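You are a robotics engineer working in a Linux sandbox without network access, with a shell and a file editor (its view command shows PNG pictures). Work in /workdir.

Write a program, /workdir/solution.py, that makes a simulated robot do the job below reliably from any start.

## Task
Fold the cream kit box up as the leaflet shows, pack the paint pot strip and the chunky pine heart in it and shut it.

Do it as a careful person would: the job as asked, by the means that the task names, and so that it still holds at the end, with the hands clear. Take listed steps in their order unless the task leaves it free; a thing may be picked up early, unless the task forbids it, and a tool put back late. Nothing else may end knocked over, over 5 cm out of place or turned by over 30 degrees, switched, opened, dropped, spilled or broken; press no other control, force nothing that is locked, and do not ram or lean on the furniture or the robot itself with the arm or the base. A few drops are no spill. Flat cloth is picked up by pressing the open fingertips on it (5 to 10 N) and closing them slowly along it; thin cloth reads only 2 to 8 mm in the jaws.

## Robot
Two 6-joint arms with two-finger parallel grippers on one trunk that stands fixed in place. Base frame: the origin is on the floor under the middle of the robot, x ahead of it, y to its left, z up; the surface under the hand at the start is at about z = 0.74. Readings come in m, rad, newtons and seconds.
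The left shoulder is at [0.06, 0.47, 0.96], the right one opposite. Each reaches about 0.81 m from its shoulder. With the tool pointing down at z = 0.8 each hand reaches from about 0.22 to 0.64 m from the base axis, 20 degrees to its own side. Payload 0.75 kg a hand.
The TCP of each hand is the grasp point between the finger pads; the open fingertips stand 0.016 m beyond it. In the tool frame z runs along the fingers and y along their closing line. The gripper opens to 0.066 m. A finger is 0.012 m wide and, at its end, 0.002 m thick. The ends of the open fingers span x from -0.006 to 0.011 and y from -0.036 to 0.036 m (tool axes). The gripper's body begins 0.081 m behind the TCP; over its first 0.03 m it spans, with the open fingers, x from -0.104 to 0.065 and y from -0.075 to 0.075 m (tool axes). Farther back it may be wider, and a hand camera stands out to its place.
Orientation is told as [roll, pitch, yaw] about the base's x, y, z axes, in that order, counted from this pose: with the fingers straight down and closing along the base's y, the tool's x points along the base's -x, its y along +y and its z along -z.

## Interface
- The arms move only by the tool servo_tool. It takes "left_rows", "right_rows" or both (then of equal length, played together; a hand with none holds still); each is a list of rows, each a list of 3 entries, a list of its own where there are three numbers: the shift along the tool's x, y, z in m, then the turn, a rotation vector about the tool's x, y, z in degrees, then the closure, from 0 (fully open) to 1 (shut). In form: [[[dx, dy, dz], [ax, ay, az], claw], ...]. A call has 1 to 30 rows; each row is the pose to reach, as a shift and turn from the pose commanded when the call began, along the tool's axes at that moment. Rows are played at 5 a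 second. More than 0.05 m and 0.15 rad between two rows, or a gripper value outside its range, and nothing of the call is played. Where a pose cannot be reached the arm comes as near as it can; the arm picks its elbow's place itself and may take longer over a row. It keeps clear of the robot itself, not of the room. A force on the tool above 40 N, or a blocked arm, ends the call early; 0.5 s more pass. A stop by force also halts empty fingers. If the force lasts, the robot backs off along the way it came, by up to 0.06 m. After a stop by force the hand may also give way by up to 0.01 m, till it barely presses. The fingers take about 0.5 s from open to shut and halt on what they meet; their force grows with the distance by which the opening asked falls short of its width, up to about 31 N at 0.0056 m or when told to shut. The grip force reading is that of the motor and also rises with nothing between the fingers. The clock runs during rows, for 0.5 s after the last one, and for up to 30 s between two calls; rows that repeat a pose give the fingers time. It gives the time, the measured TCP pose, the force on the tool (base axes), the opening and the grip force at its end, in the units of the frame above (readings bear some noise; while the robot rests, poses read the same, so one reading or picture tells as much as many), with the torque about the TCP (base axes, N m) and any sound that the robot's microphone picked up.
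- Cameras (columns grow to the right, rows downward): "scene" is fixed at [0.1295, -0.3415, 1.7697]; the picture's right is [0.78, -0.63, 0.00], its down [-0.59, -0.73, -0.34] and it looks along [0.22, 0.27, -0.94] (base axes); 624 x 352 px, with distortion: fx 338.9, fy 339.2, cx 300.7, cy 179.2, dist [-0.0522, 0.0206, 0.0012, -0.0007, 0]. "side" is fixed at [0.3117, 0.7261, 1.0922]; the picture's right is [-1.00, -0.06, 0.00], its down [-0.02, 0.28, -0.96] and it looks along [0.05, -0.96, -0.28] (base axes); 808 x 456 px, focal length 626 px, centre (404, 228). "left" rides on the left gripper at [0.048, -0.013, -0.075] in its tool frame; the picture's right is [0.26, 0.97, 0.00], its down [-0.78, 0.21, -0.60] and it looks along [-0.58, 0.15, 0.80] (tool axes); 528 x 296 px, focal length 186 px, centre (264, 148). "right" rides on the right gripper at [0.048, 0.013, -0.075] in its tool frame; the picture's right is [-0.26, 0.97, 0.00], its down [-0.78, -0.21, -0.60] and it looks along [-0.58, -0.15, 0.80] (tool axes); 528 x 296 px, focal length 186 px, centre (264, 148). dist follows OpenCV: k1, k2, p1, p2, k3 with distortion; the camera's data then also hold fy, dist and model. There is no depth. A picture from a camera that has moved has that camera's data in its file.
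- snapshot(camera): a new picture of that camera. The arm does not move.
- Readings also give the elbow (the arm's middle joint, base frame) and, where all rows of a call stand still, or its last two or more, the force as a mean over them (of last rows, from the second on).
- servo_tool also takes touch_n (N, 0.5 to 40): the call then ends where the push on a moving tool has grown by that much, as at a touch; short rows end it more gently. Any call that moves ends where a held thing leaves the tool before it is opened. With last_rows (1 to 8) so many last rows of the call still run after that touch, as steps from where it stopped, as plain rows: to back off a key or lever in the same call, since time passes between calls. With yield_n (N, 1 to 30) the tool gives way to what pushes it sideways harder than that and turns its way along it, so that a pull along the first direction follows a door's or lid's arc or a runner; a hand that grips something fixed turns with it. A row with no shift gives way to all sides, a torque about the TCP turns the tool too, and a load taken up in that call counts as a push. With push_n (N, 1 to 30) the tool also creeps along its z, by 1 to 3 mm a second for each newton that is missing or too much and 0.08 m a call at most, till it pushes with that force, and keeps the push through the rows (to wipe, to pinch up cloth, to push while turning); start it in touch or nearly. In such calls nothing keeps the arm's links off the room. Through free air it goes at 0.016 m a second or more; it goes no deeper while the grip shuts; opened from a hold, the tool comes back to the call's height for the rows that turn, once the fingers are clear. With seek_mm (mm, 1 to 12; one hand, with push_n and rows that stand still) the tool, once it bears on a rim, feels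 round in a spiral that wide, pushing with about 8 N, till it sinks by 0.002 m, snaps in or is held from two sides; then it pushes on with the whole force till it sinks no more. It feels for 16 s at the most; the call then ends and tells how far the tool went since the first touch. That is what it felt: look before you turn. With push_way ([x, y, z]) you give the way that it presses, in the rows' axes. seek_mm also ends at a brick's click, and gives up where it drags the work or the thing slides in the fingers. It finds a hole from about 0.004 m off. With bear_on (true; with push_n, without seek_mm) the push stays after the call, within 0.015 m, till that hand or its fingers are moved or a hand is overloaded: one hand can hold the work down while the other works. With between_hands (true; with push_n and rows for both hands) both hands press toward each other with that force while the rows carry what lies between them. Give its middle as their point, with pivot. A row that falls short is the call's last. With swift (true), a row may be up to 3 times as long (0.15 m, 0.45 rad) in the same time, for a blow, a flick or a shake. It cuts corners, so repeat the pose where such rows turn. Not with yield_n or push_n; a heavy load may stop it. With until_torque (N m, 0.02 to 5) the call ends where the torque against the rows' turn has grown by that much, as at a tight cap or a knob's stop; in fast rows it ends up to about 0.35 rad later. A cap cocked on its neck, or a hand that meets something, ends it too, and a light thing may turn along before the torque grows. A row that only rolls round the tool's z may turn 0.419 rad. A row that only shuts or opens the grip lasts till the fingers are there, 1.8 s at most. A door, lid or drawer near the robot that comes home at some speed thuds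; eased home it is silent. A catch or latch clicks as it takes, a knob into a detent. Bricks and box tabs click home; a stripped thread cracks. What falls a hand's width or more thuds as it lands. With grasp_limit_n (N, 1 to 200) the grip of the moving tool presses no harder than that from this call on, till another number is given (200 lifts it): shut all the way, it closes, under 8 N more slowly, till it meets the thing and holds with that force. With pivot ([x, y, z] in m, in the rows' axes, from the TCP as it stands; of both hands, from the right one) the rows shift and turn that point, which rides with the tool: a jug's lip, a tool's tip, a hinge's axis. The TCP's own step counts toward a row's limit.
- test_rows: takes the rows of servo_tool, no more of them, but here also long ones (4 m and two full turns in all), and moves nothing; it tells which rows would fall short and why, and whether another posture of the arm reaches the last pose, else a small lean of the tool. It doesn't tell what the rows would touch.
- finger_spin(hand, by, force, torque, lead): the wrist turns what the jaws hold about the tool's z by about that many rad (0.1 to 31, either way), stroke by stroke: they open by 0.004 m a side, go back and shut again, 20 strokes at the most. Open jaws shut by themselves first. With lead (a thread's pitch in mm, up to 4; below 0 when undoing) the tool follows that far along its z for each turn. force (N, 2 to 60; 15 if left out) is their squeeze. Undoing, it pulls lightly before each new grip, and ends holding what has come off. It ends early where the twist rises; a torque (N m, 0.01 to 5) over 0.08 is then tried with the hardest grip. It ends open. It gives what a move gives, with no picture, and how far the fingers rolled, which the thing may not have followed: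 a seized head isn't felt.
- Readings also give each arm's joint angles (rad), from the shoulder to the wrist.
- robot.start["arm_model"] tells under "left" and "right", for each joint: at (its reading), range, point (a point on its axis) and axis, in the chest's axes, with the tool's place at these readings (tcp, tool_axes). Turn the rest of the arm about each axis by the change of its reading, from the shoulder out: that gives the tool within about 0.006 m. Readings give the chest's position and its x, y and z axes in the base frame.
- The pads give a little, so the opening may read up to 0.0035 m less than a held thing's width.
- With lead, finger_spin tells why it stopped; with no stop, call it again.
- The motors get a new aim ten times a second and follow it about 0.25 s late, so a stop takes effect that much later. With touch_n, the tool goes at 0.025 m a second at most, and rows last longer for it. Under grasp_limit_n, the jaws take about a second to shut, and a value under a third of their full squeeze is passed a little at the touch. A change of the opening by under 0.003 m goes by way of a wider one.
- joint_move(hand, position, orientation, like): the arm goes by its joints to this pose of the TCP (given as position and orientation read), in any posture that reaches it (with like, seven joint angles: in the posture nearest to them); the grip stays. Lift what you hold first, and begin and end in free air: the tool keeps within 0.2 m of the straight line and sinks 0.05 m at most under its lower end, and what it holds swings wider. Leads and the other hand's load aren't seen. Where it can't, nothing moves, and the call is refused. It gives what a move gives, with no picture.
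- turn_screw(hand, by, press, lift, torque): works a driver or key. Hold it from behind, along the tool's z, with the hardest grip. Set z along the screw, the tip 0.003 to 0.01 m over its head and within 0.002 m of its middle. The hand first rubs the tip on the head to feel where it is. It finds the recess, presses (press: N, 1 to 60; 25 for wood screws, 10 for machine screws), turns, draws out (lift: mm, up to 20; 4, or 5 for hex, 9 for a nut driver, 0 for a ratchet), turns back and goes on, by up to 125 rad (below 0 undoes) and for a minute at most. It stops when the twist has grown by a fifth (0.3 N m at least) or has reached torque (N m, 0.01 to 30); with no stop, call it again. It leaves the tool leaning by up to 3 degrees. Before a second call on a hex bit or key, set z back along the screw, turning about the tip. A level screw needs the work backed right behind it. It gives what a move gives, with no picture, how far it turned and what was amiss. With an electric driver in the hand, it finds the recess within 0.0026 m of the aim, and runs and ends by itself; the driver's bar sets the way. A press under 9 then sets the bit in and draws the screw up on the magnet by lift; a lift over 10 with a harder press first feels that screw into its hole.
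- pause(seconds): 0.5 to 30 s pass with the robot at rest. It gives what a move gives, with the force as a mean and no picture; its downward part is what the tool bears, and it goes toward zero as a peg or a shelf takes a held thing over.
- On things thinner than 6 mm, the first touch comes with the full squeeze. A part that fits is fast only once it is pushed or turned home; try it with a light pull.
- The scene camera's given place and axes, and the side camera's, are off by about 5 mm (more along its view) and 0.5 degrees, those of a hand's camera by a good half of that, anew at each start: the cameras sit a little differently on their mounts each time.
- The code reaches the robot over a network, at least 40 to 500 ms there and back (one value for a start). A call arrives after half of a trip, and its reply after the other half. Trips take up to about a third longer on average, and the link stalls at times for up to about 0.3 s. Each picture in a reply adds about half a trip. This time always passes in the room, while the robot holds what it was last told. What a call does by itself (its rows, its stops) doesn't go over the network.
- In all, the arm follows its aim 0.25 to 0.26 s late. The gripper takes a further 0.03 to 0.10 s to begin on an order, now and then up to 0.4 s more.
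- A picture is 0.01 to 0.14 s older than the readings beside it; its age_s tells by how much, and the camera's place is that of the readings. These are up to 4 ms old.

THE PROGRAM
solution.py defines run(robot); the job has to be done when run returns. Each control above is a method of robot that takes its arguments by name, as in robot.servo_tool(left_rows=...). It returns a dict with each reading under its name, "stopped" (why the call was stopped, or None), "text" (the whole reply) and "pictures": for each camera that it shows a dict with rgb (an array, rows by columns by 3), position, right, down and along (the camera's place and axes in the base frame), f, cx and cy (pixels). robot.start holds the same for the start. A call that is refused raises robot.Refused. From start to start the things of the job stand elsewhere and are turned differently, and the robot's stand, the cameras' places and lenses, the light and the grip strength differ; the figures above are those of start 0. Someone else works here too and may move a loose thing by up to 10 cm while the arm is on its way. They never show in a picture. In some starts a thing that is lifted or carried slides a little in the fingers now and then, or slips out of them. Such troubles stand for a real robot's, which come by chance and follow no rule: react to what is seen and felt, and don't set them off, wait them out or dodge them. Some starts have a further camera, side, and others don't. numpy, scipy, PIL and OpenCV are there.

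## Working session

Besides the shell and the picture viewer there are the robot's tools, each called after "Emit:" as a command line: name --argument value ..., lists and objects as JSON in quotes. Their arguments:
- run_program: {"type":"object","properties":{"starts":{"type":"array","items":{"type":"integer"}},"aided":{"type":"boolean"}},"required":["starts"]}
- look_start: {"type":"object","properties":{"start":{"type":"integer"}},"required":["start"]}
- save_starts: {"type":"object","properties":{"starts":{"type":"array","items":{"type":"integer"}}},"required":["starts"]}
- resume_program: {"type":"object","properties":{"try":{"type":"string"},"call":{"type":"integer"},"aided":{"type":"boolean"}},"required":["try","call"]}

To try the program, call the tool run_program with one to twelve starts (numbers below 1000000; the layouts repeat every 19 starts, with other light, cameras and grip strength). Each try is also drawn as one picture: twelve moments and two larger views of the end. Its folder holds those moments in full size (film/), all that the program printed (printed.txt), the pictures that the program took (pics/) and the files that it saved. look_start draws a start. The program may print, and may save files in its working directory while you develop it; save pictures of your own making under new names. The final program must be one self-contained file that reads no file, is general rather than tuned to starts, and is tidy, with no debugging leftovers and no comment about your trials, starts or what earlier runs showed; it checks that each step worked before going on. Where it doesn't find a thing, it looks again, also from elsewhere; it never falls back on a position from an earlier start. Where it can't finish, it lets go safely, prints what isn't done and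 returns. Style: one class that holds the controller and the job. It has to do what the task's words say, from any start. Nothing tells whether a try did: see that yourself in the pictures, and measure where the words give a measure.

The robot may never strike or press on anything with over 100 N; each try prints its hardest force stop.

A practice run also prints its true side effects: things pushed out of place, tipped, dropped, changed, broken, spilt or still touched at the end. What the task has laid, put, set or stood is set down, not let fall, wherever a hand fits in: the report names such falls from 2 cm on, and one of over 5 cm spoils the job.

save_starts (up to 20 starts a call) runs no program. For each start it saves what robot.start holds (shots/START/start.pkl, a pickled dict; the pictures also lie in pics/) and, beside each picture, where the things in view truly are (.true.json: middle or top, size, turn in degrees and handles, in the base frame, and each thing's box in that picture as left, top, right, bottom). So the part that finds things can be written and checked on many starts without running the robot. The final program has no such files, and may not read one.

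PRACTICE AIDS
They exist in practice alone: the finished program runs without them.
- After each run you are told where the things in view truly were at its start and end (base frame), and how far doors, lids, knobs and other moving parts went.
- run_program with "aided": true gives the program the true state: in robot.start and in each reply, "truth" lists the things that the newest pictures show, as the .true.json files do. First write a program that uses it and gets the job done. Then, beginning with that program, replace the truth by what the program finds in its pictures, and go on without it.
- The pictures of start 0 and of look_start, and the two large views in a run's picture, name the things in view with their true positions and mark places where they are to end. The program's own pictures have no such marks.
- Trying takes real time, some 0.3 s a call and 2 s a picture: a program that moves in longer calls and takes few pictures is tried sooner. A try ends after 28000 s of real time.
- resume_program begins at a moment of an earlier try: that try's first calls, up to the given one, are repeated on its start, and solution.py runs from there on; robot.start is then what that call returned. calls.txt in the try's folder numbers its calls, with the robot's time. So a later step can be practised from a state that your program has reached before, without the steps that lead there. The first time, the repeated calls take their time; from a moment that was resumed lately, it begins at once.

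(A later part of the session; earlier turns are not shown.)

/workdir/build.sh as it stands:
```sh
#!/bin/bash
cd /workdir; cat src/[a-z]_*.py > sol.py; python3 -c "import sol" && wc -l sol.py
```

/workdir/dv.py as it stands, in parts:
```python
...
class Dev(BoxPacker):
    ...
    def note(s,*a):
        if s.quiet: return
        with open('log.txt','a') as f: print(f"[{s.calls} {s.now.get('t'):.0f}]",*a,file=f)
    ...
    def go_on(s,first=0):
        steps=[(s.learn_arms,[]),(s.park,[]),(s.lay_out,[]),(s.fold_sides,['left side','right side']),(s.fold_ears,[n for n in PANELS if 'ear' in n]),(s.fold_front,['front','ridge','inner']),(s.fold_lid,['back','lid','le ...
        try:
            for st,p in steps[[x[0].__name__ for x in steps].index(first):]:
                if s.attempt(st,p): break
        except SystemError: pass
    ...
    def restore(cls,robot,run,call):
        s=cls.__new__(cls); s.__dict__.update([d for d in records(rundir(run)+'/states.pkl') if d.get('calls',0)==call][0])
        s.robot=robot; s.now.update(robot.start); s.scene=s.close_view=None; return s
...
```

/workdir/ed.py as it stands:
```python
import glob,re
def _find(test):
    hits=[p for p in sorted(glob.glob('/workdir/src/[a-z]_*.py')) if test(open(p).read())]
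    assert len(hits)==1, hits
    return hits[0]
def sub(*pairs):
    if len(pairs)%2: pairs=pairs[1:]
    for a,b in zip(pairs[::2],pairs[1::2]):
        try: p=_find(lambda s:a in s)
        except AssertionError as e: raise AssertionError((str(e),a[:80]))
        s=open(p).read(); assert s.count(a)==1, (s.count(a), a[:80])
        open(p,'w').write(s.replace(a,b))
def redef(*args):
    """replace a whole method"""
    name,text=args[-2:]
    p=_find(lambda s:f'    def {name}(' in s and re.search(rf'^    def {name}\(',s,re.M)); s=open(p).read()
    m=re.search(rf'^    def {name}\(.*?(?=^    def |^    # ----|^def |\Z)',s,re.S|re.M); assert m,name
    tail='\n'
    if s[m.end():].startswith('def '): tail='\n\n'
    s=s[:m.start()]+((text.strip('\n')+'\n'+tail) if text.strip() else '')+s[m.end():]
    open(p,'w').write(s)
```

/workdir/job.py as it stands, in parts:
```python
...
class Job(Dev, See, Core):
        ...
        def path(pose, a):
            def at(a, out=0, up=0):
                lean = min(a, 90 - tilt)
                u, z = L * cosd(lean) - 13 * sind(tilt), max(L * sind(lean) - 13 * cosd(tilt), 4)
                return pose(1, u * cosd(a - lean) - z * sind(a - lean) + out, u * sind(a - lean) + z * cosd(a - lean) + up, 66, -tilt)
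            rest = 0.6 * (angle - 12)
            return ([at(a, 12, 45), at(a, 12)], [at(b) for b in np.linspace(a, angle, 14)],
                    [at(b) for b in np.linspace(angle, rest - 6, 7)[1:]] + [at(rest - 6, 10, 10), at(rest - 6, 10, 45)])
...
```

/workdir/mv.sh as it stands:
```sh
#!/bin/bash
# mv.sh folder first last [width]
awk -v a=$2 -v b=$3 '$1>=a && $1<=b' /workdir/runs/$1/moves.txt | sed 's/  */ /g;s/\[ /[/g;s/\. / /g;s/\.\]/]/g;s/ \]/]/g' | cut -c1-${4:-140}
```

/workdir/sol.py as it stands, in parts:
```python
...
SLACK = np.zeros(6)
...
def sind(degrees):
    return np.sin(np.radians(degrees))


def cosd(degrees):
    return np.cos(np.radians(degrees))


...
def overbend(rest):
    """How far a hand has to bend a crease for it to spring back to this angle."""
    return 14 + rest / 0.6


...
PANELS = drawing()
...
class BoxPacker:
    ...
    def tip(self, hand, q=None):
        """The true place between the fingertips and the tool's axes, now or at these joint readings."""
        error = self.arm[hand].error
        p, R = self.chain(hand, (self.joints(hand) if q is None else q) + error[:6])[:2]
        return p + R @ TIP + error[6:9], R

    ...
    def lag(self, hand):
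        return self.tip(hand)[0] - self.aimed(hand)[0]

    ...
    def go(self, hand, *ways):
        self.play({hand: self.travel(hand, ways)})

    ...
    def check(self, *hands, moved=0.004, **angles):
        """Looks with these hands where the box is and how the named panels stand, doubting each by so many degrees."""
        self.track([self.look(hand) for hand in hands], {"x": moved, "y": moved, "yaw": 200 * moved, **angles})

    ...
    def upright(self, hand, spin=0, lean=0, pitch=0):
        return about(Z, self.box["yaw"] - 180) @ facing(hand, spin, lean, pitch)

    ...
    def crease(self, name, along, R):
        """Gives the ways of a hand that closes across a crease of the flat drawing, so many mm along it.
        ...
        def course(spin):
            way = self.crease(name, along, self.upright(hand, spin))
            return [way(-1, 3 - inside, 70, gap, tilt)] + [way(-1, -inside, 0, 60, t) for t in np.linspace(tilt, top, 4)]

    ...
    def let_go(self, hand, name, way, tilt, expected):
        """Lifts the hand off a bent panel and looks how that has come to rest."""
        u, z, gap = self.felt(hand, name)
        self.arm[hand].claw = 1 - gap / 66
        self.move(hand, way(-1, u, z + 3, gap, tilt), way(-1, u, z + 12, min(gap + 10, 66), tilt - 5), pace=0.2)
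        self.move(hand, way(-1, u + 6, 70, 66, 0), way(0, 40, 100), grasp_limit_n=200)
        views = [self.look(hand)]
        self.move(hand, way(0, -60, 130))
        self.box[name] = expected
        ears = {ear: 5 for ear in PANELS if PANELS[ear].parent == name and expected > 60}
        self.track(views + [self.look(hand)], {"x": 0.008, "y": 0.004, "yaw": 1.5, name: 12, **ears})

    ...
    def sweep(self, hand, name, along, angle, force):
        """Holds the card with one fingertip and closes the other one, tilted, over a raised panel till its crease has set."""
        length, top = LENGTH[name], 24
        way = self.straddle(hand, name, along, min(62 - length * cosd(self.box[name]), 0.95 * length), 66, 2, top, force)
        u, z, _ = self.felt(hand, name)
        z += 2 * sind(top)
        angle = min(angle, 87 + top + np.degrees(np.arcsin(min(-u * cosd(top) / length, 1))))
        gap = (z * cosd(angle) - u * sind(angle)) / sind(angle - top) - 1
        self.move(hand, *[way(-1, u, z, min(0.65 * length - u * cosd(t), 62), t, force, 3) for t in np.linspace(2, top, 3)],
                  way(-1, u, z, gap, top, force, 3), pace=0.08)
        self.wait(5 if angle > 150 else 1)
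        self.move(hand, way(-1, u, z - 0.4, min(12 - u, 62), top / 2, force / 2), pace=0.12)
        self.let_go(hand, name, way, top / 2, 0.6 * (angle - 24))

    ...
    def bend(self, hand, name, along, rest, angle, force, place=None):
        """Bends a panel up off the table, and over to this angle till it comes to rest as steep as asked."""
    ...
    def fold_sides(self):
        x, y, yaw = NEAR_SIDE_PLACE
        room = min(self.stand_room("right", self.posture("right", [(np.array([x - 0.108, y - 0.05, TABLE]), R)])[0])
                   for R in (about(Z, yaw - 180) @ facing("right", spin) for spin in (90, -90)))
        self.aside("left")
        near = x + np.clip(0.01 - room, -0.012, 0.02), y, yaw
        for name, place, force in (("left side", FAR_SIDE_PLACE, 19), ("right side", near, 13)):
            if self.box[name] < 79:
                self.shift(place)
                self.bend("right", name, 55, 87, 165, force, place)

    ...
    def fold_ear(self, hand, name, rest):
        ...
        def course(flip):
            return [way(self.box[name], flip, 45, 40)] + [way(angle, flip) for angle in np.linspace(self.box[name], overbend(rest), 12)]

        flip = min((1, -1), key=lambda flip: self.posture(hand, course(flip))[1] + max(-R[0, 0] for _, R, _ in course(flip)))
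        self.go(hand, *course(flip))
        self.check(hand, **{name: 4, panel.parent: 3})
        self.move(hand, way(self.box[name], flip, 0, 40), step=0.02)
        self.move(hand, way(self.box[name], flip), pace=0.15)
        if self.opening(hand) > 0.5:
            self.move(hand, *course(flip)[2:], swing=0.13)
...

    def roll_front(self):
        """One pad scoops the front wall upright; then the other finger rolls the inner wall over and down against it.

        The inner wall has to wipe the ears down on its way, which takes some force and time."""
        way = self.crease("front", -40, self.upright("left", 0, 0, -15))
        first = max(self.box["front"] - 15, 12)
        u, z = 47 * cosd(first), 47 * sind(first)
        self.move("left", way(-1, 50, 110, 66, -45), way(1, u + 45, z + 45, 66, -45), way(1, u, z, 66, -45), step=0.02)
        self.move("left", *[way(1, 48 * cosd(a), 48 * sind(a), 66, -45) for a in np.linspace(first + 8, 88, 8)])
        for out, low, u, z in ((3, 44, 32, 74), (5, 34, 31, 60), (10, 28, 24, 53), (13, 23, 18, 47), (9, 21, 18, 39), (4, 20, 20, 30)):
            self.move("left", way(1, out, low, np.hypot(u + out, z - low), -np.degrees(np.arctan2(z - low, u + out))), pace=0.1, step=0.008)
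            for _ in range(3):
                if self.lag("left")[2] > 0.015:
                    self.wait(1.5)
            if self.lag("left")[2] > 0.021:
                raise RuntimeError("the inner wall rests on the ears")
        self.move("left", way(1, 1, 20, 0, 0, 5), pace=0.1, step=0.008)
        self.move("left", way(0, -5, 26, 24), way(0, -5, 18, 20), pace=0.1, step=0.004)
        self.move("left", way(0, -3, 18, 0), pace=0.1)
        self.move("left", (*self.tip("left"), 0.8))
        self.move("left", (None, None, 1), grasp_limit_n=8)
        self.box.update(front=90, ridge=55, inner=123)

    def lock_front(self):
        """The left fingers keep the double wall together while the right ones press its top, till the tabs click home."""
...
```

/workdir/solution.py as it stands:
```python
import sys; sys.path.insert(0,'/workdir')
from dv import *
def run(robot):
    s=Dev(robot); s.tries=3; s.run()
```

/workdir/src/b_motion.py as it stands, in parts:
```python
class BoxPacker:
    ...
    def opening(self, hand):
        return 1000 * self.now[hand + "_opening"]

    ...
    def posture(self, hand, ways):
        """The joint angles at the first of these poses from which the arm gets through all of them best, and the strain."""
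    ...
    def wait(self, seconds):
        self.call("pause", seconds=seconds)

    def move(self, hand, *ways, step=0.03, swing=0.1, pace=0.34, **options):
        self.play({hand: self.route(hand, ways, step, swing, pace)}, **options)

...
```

```bash
cd /workdir
python3 - <<'EOF'
from ed import *
redef('roll_front','''
    def roll_front(self):
        """One pad scoops the front wall upright; then the other finger rolls the inner wall over the ears and down against it."""
        way = self.crease("front", -40, self.upright("left", 0, 0, -15))
        first = max(self.box["front"] - 15, 12)
        u, z = 47 * cosd(first), 47 * sind(first)
        self.move("left", way(-1, 50, 110, 66, -45), way(1, u + 45, z + 45, 66, -45), way(1, u, z, 66, -45), step=0.02)
        self.move("left", *[way(1, 48 * cosd(a), 48 * sind(a), 66, -45) for a in np.linspace(first + 8, 91, 8)])
        for low, u, z in ((45, 31, 76), (35, 36, 61), (27, 38, 49), (22, 35, 38), (20, 30, 30)):
            self.move("left", way(1, 1, low, np.hypot(u + 1, z - low), -np.degrees(np.arctan2(z - low, u + 1))), pace=0.1, step=0.008)
            for _ in range(3):
                if self.lag("left")[2] > 0.013:
                    self.wait(1.5)
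            if self.lag("left")[2] > 0.018:
                raise RuntimeError("the inner wall rests on the ears")
        self.move("left", way(1, 1, 18, 0, 0, 4), pace=0.1, step=0.008)
        if self.opening("left") > 11:
            raise RuntimeError("the double wall doesn't close")
        self.move("left", (*self.tip("left"), 0.8, SLACK))
        self.move("left", (None, None, 1), grasp_limit_n=8)
        self.box.update(front=90, ridge=55, inner=123)
''')
sub('''self.bend("right", name, 55, 87, 165, force, place)''','''self.bend("right", name, 55, 86, 159, force, place)''',
'''        self.wait(5 if angle > 150 else 1)
''','''        self.wait(1 if name == "inner" else 5)
''',
'''        ears = {ear: 5 for ear in PANELS if PANELS[ear].parent == name and expected > 60}
''','''        ears = {ear: 10 for ear in PANELS if PANELS[ear].parent == name and "side" in name and expected > 60}
''',
'''            return [way(self.box[name], flip, 45, 40)] + [way(angle, flip) for angle in np.linspace(self.box[name], overbend(rest), 12)]

        flip = min((1, -1), key=lambda flip: self.posture(hand, course(flip))[1] + max(-R[0, 0] for _, R, _ in course(flip)))
        self.go(hand, *course(flip))
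        self.check(hand, **{name: 4, panel.parent: 3})
        self.move(hand, way(self.box[name], flip, 0, 40), step=0.02)
        self.move(hand, way(self.box[name], flip), pace=0.15)
''','''            first = max(self.box[name], -8)
            return [way(first, flip, 45, 50)] + [way(angle, flip) for angle in np.linspace(first, overbend(rest), 12)]

        flip = min((1, -1), key=lambda flip: self.posture(hand, course(flip))[1] + max(-R[0, 0] for _, R, _ in course(flip)))
        self.go(hand, *course(flip))
        self.check(hand, **{name: 8, panel.parent: 3})
        self.move(hand, (*course(flip)[1][:2], None), step=0.02)
        self.move(hand, course(flip)[1], pace=0.15)
''')
EOF
./build.sh; cat > res.py <<'EOF'
import sys; sys.path.insert(0,'/workdir')
from dv import *
def run(robot):
    run,call=open('/workdir/resume.txt').read().split()
    s=Dev.restore(robot,run,int(call)); s.tries=1
    try: s.roll_front(); s.lock_front()
    except RuntimeError as e: s.note('FAILED',str(e)[:80])
    s.note('clicked',s.clicked)
    if s.clicked: s.go_on('fold_front')
EOF
cp res.py solution.py; echo "089_start8 417" > resume.txt
```

```text
1507 sol.py
```

```bash
cd /workdir; ls; cat resume.txt; cat solution.py | head -50; wc -l sol.py src/*.py
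```

```text
__pycache__
br.py
build.sh
core.py
dev.py
dv.py
ed.py
fl.sh
full.py
job.py
last.sh
lg.sh
mont.py
mv.sh
old
pics
res.py
resume.txt
rm.sh
runs
see.py
shots
show.sh
sol.py
solution.py
src
start0
t1.py
t2.py
t3.py
t4.py
t5.py
t6.py
t7.py
th.py
tk.py
trk.py
v
089_start8 417
import sys; sys.path.insert(0,'/workdir')
from dv import *
def run(robot):
    run,call=open('/workdir/resume.txt').read().split()
    s=Dev.restore(robot,run,int(call)); s.tries=1
    try: s.roll_front(); s.lock_front()
    except RuntimeError as e: s.note('FAILED',str(e)[:80])
    s.note('clicked',s.clicked)
    if s.clicked: s.go_on('fold_front')
  1507 sol.py
   205 src/a_head.py
   271 src/b_motion.py
   246 src/c_see.py
   256 src/d_things.py
   529 src/e_fold.py
  3014 total
```

Emit:
resume_program --try "089_start8" --call 417 --aided true

```text
start 8: the program ran to its end; ended at 1188 s after 140 calls; force stops 0; side effects: kit box lid is still touched; kit box flap is still touched; picture: runs/090_start8/film.png
truly, at the start (base frame, m): cream kit box middle [0.416, -0.164, 0.741], turned 164.0 degrees; paint pot strip middle [0.528, 0.185, 0.752], turned 98.0 degrees; cream kit box inside top [0.416, -0.166, 0.742], turned 164.0 degrees; chunky pine heart middle [0.292, 0.105, 0.75], turned 92.0 degrees; cream kit box back wall middle [0.387, -0.267, 0.741], turned to -0.0 degrees (shut 90.0, open 0.0); cream kit box right back ear middle [0.289, -0.239, 0.741], turned to 0.0 degrees (shut 90.0, open 0.0); cream kit box right side middle [0.317, -0.136, 0.741], turned to -0.0 degrees (shut 90.0, open 0.0); cream kit box left back ear middle [0.486, -0.294, 0.741], turned to 0.0 degrees (shut 90.0, open 0.0); cream kit box left side middle [0.515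, -0.192, 0.741], turned to -0.0 degrees (shut 90.0, open 0.0); cream kit box lid middle [0.359, -0.366, 0.741], turned to 0.0 degrees (shut 90.0, open 0.0); cream kit box right lid wing middle [0.269, -0.344, 0.741], turned to 0.0 degrees (shut 90.0, open 0.0); cream kit box front wall middle [0.445, -0.061, 0.741], turned to -0.0 degrees (shut 90.0, open 0.0); cream kit box right front ear middle [0.346, -0.034, 0.741], turned to -0.0 degrees (shut 90.0, open 0.0); cream kit box wall top middle [0.453, -0.033, 0.741], turned to -0.0 degrees (shut 90.0, open 0.0); cream kit box left lid wing middle [0.447, -0.394, 0.741], turned to 0.0 degrees (shut 90.0, open 0.0); cream kit box left front ear middle [0.543, -0.089, 0.741], turned to -0.0 degrees (shut 90.0, open 0.0)
truly, at the end (base frame, m): cream kit box middle [0.352, -0.003, 0.741], turned 179.0 degrees; cream kit box inside top [0.352, -0.004, 0.742], turned 179.0 degrees; chunky pine heart middle [0.342, 0.02, 0.752], turned -136.0 degrees; cream kit box wall top middle [0.354, 0.075, 0.794], turned to 86.6 degrees (shut 90.0, open 0.0); cream kit box lid flap middle [0.353, 0.059, 0.839], turned to 103.5 degrees (shut 90.0, open 0.0); cream kit box inner wall middle [0.354, 0.072, 0.768], turned to 92.6 degrees (shut 90.0, open 0.0); cream kit box front wall middle [0.354, 0.078, 0.768], turned to 89.5 degrees (shut 90.0, open 0.0); cream kit box back wall middle [0.35, -0.083, 0.768], turned to 90.5 degrees (shut 90.0, open 0.0); cream kit box lid middle [0.352, -0.014, 0.827], turned to 63.4 degrees (shut 90.0, open 0.0); cream kit box right front ear middle [0.307, 0.076, 0.767], turned to 89.6 degrees (shut 90.0, open 0.0); cream kit box left front ear middle [0.401, 0.074, 0.767], turned to 89.6 degrees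 (shut 90.0, open 0.0); cream kit box left back ear middle [0.398, -0.081, 0.767], turned to 90.1 degrees (shut 90.0, open 0.0); cream kit box left lid wing middle [0.424, -0.004, 0.811], turned to 90.5 degrees (shut 90.0, open 0.0); cream kit box left side middle [0.428, -0.004, 0.768], turned to 90.0 degrees (shut 90.0, open 0.0); cream kit box right side middle [0.276, -0.001, 0.768], turned to 90.8 degrees (shut 90.0, open 0.0); blue sock middle [0.599, 0.345, 0.744], its own corners (two of the hem, then the upper outer ends) [[0.458, 0.382, 0.745], [0.591, 0.279, 0.745], [0.751, 0.352, 0.746], [0.724, 0.402, 0.747]], the middle of its top edge [0.571, 0.35, 0.741], 100% lying open
truly, parts that move: cream kit box back wall turns from 90 (shut) to 0 (open) degrees: -0 at the start, -5.1 to 90.5 on the way, 90.5 at the end; cream kit box right back ear turns from 90 (shut) to 0 (open) degrees: 0 at the start, -38.5 to 162 on the way, 90.7 at the end; cream kit box right side turns from 90 (shut) to 0 (open) degrees: -0 at the start, -0 to 153.3 on the way, 90.8 at the end; cream kit box left back ear turns from 90 (shut) to 0 (open) degrees: 0 at the start, -30.9 to 163.7 on the way, 90.1 at the end; cream kit box left side turns from 90 (shut) to 0 (open) degrees: -0 at the start, -0 to 151.3 on the way, 90 at the end; cream kit box lid turns from 90 (shut) to 0 (open) degrees: 0 at the start, -1.1 to 104.5 on the way, 63.4 at the end; cream kit box right lid wing turns from 90 (shut) to 0 (open) degrees: 0 at the start, 0 to 155.5 on the way, 90.9 at the end; cream kit box front wall turns from 90 (shut) to 0 (open) degrees: -0 at the start, -0.3 to 90.6 on the way, 89.5 at the end
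```

```bash
cd /workdir; cat runs/090_start8/printed.txt | cut -c1-260 | tail -80; ls runs/090_start8; cat fl.sh; cat dv.py
```

```text
calls.txt
film
film.png
log.txt
moves.txt
pics
pics.pkl
printed.txt
solution.py
states.pkl
tracks.pkl
#!/bin/bash
# fl.sh folder a b 'hide' 'grep'
./mv.sh $1 $2 $3 260 | sed -E "s/ (${4:-zz})=-?[0-9]+//g; s/\.[0-9]( |\])/\1/g; s/:[0-9]+//; s/_front//" | grep -E "${5:-.}"
import pickle, numpy as np, os, glob, sys, time, traceback
from sol import *
import sol
np.set_printoptions(suppress=True,linewidth=200)
def mm(v): return np.round(np.array(v)*1000,1)
NAME={'right side':'right side','left side':'left side','right front ear':'right front ear','left front ear':'left front ear','right back ear':'right back ear','left back ear':'left back ear','front wall':'front','wall top':'ridge','inner wall':'inner','back wall':'back','lid':'lid','right lid wing':'right wing','left lid wing':'left wing','lid flap':'flap'}
def short(n): return n if ' ' not in n else n[0].upper()+n.split()[1][0]
def records(path):
    with open(path,'rb') as f:
        while True:
            try: yield pickle.load(f)
            except EOFError: return
def rundir(run): return '/workdir/runs/'+run if isinstance(run,str) and '_' in run else glob.glob(f'/workdir/runs/{int(run):03d}_*')[0]
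class Dev(BoxPacker):
    calls=0; quiet=False
    def note(s,*a):
        if s.quiet: return
        with open('log.txt','a') as f: print(f"[{s.calls} {s.now.get('t'):.0f}]",*a,file=f)
    def call(s,name,**k):
        s.calls+=1
        try: r=super().call(name,**k)
        except RuntimeError as e: s.note('REFUSED',str(e)[:200]); raise
        for key in r:
            if not key.startswith(('left_','right_','chest','left joints','right joints')) and key not in('t','text','stopped','truth','pictures','taken','stops so far'): s.note('REPLY',key[:30],str(r[key])[:70],s.where())
        if name=='snapshot':
            with open('pics.pkl','ab') as f: pickle.dump(dict(call=s.calls,cam=k['camera'],pic=r['pictures'][k['camera']],state=s.dump(),where=s.where()),f)
        return r
    def where(s):
        fs=[f for f in traceback.extract_stack() if f.filename.endswith('sol.py') and f.name not in('call','play','move','snapshot','look','run','go')]
        return '>'.join(f.name for f in fs[-3:])+(f':{fs[-1].lineno}' if fs else '')
    def truth(s): return {t['name'].replace('cream kit box ',''):t for t in s.now.get('truth',[])}
    def true_angles(s): t=s.truth(); return {v:t[k]['now'] for k,v in NAME.items() if k in t}
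    def angles(s):
        b=s.truth().get('cream kit box',{})
        return ' '.join(f"{short(k)}={v:.0f}" for k,v in s.true_angles().items() if abs(v)>0.6)+(f" box={b['centre'][0]*1000:.0f},{b['centre'][1]*1000:.0f},{b['yaw']%360:.0f}" if b else '')+(f" tilt={b.get('tilt')}" if b.get('tilt') else '')
    def offs(s):
        b=s.truth().get('cream kit box')
        return np.round([1000*(s.box['x']-b['centre'][0]),1000*(s.box['y']-b['centre'][1]),(s.box['yaw']-b['yaw']+180)%360-180]).astype(int) if b else None
    def track(s,views,doubts):
        prior=dict(s.box); t0=time.process_time(); r=super().track(views,doubts); t=s.true_angles()
        with open('tracks.pkl','ab') as f: pickle.dump(dict(call=s.calls,views=[dict(lens=v.lens,at=v.at,axes=v.axes) for v in views],doubts=doubts,prior=prior,box=dict(s.box),true=t,tbox=s.truth().get('cream kit box'),where=s.where()),f)
        s.note('see',s.where().split('>check')[0].split('>')[-1],f"{s.box['x']*1000:.0f},{s.box['y']*1000:.0f},{s.box['yaw']:.0f}",'off',s.offs(),' '.join(f"{short(k)}={s.box[k]:.0f}/{t.get(k,np.nan):.0f}" for k in PANELS if k in doubts or (k in t and abs(t[k]-s.box[k])>5)),r if r is not None else '')
        return r
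    def calibrate(s):
        f=super().calibrate(); s.note('cal',' '.join(f"{x[0][0]}{v:.1f}" for x,v in zip(s.sights,f)),'off',s.offs())
        for h in HANDS: s.note(' ',h[0],np.round(s.arm[h].error*np.r_[[57.3]*6,[1000]*6,[57.3]*3],1).tolist())
        return f
    tries=4
    def attempt(s,step,panels):
        def logged():
            s.note('== STEP',step.__name__)
            try: step()
            except RuntimeError as e:
                s.note('FAILED',str(e)[:80],'@',[f"{f.name}:{f.lineno}" for f in traceback.extract_tb(e.__traceback__)[1:]][-4:],s.angles()); s.tries-=1
                if s.tries<=0: s.shot('left','right','scene'); raise SystemError
                raise
            s.note('== DONE',step.__name__,s.angles(),f'cpu {time.process_time():.0f}')
            if step.__name__==getattr(s,'until',None): s.shot('scene'); raise SystemError
        return super().attempt(logged,panels)
    def tt(s,name):
        return [t for n,t in s.truth().items() if name in n]
    def spy(s,view,name,middle,reach):
        r=super().spy(view,name,middle,reach); t=s.tt(name)
        s.note('spy',name[:5],f'{s.fit:.2f}',None if r is None else np.round(r*[1000,1000,1]),*([mm(t[0]['centre']),t[0]['yaw']%360,t[0].get('tilt')] if t else [])); return r
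    def match_thing(s,*a):
        r=super().match_thing(*a); s.fit=r[1]; return r
    def carry(s,name,hand,grip,poses):
        s.note('carry',name[:5],hand,'tilt',grip.tilt,'head',round(grip.heading-grip.place[2])%360,'to',mm(poses[-1][0]),f'cpu {time.process_time():.0f}'); return super().carry(name,hand,grip,poses)
    def go_on(s,first=0):
        steps=[(s.learn_arms,[]),(s.park,[]),(s.lay_out,[]),(s.fold_sides,['left side','right side']),(s.fold_ears,[n for n in PANELS if 'ear' in n]),(s.fold_front,['front','ridge','inner']),(s.fold_lid,['back','lid','left wing','right wing','flap']),(s.pack,['back','lid']),(s.shut,['back','lid','flap'])]
        try:
            for st,p in steps[[x[0].__name__ for x in steps].index(first):]:
                if s.attempt(st,p): break
        except SystemError: pass
    def run(s):
        try: super().run()
        except SystemError: pass
        except Exception: s.note('CRASH',traceback.format_exc()[-600:])
    def shot(s,*cams):
        for c in cams: s.call('snapshot',camera=c)
    def stat(s,tag,hand):
        p,R=s.tip(hand); a,Ra=s.aimed(hand); B,o=frames(s.box)['floor']; o=o-0.001*Z
        s.note(tag,hand[0],'tip',mm(B.T@(p-o)),'lag',mm(B.T@(p-a)),'F',np.round(B.T@s.now[hand+'_wrist_force']),'op',mm(s.now[hand+'_opening']),s.now[hand+'_grip_force'],s.angles())
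    def dump(s):
        d={k:v for k,v in s.__dict__.items() if k not in('robot','scene','close_view') and not callable(v)}; d['now']={k:v for k,v in s.now.items() if k not in('pictures','text','arm_model')}
        return d
    def play(s,routes,**k):
        with open('states.pkl','ab') as f: pickle.dump(s.dump(),f)
        try: return super().play(routes,**k)
        except RuntimeError as e: s.note('TROUBLE',str(e)[:90],s.where()); raise
        finally:
            if s.box:
                for h in routes:
                    p,R=s.tip(h); a=s.aimed(h)[0]; B,o=frames(s.box)['floor']
                    with open('moves.txt','a') as f: print(s.calls,s.where().split('>')[-1],h[0],mm(B.T@(p-o+0.001*Z)),'lag',mm(B.T@(p-a)),'F',np.round(B.T@s.now[h+'_wrist_force']),'op',mm(s.now[h+'_opening']),s.now[h+'_grip_force'],'|',s.angles(),file=f)
    @classmethod
    def restore(cls,robot,run,call):
        s=cls.__new__(cls); s.__dict__.update([d for d in records(rundir(run)+'/states.pkl') if d.get('calls',0)==call][0])
        s.robot=robot; s.now.update(robot.start); s.scene=s.close_view=None; return s
def offline(rec):
    s=Dev.__new__(Dev); s.__dict__.update(rec['state']); s.quiet=True; v=view_of(rec['pic'])
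    if rec['cam'] in HANDS: v.q=s.joints(rec['cam']); v.at,v.axes=s.camera(rec['cam'],v.q,s.arm[rec['cam']].error)
    return s,v
```

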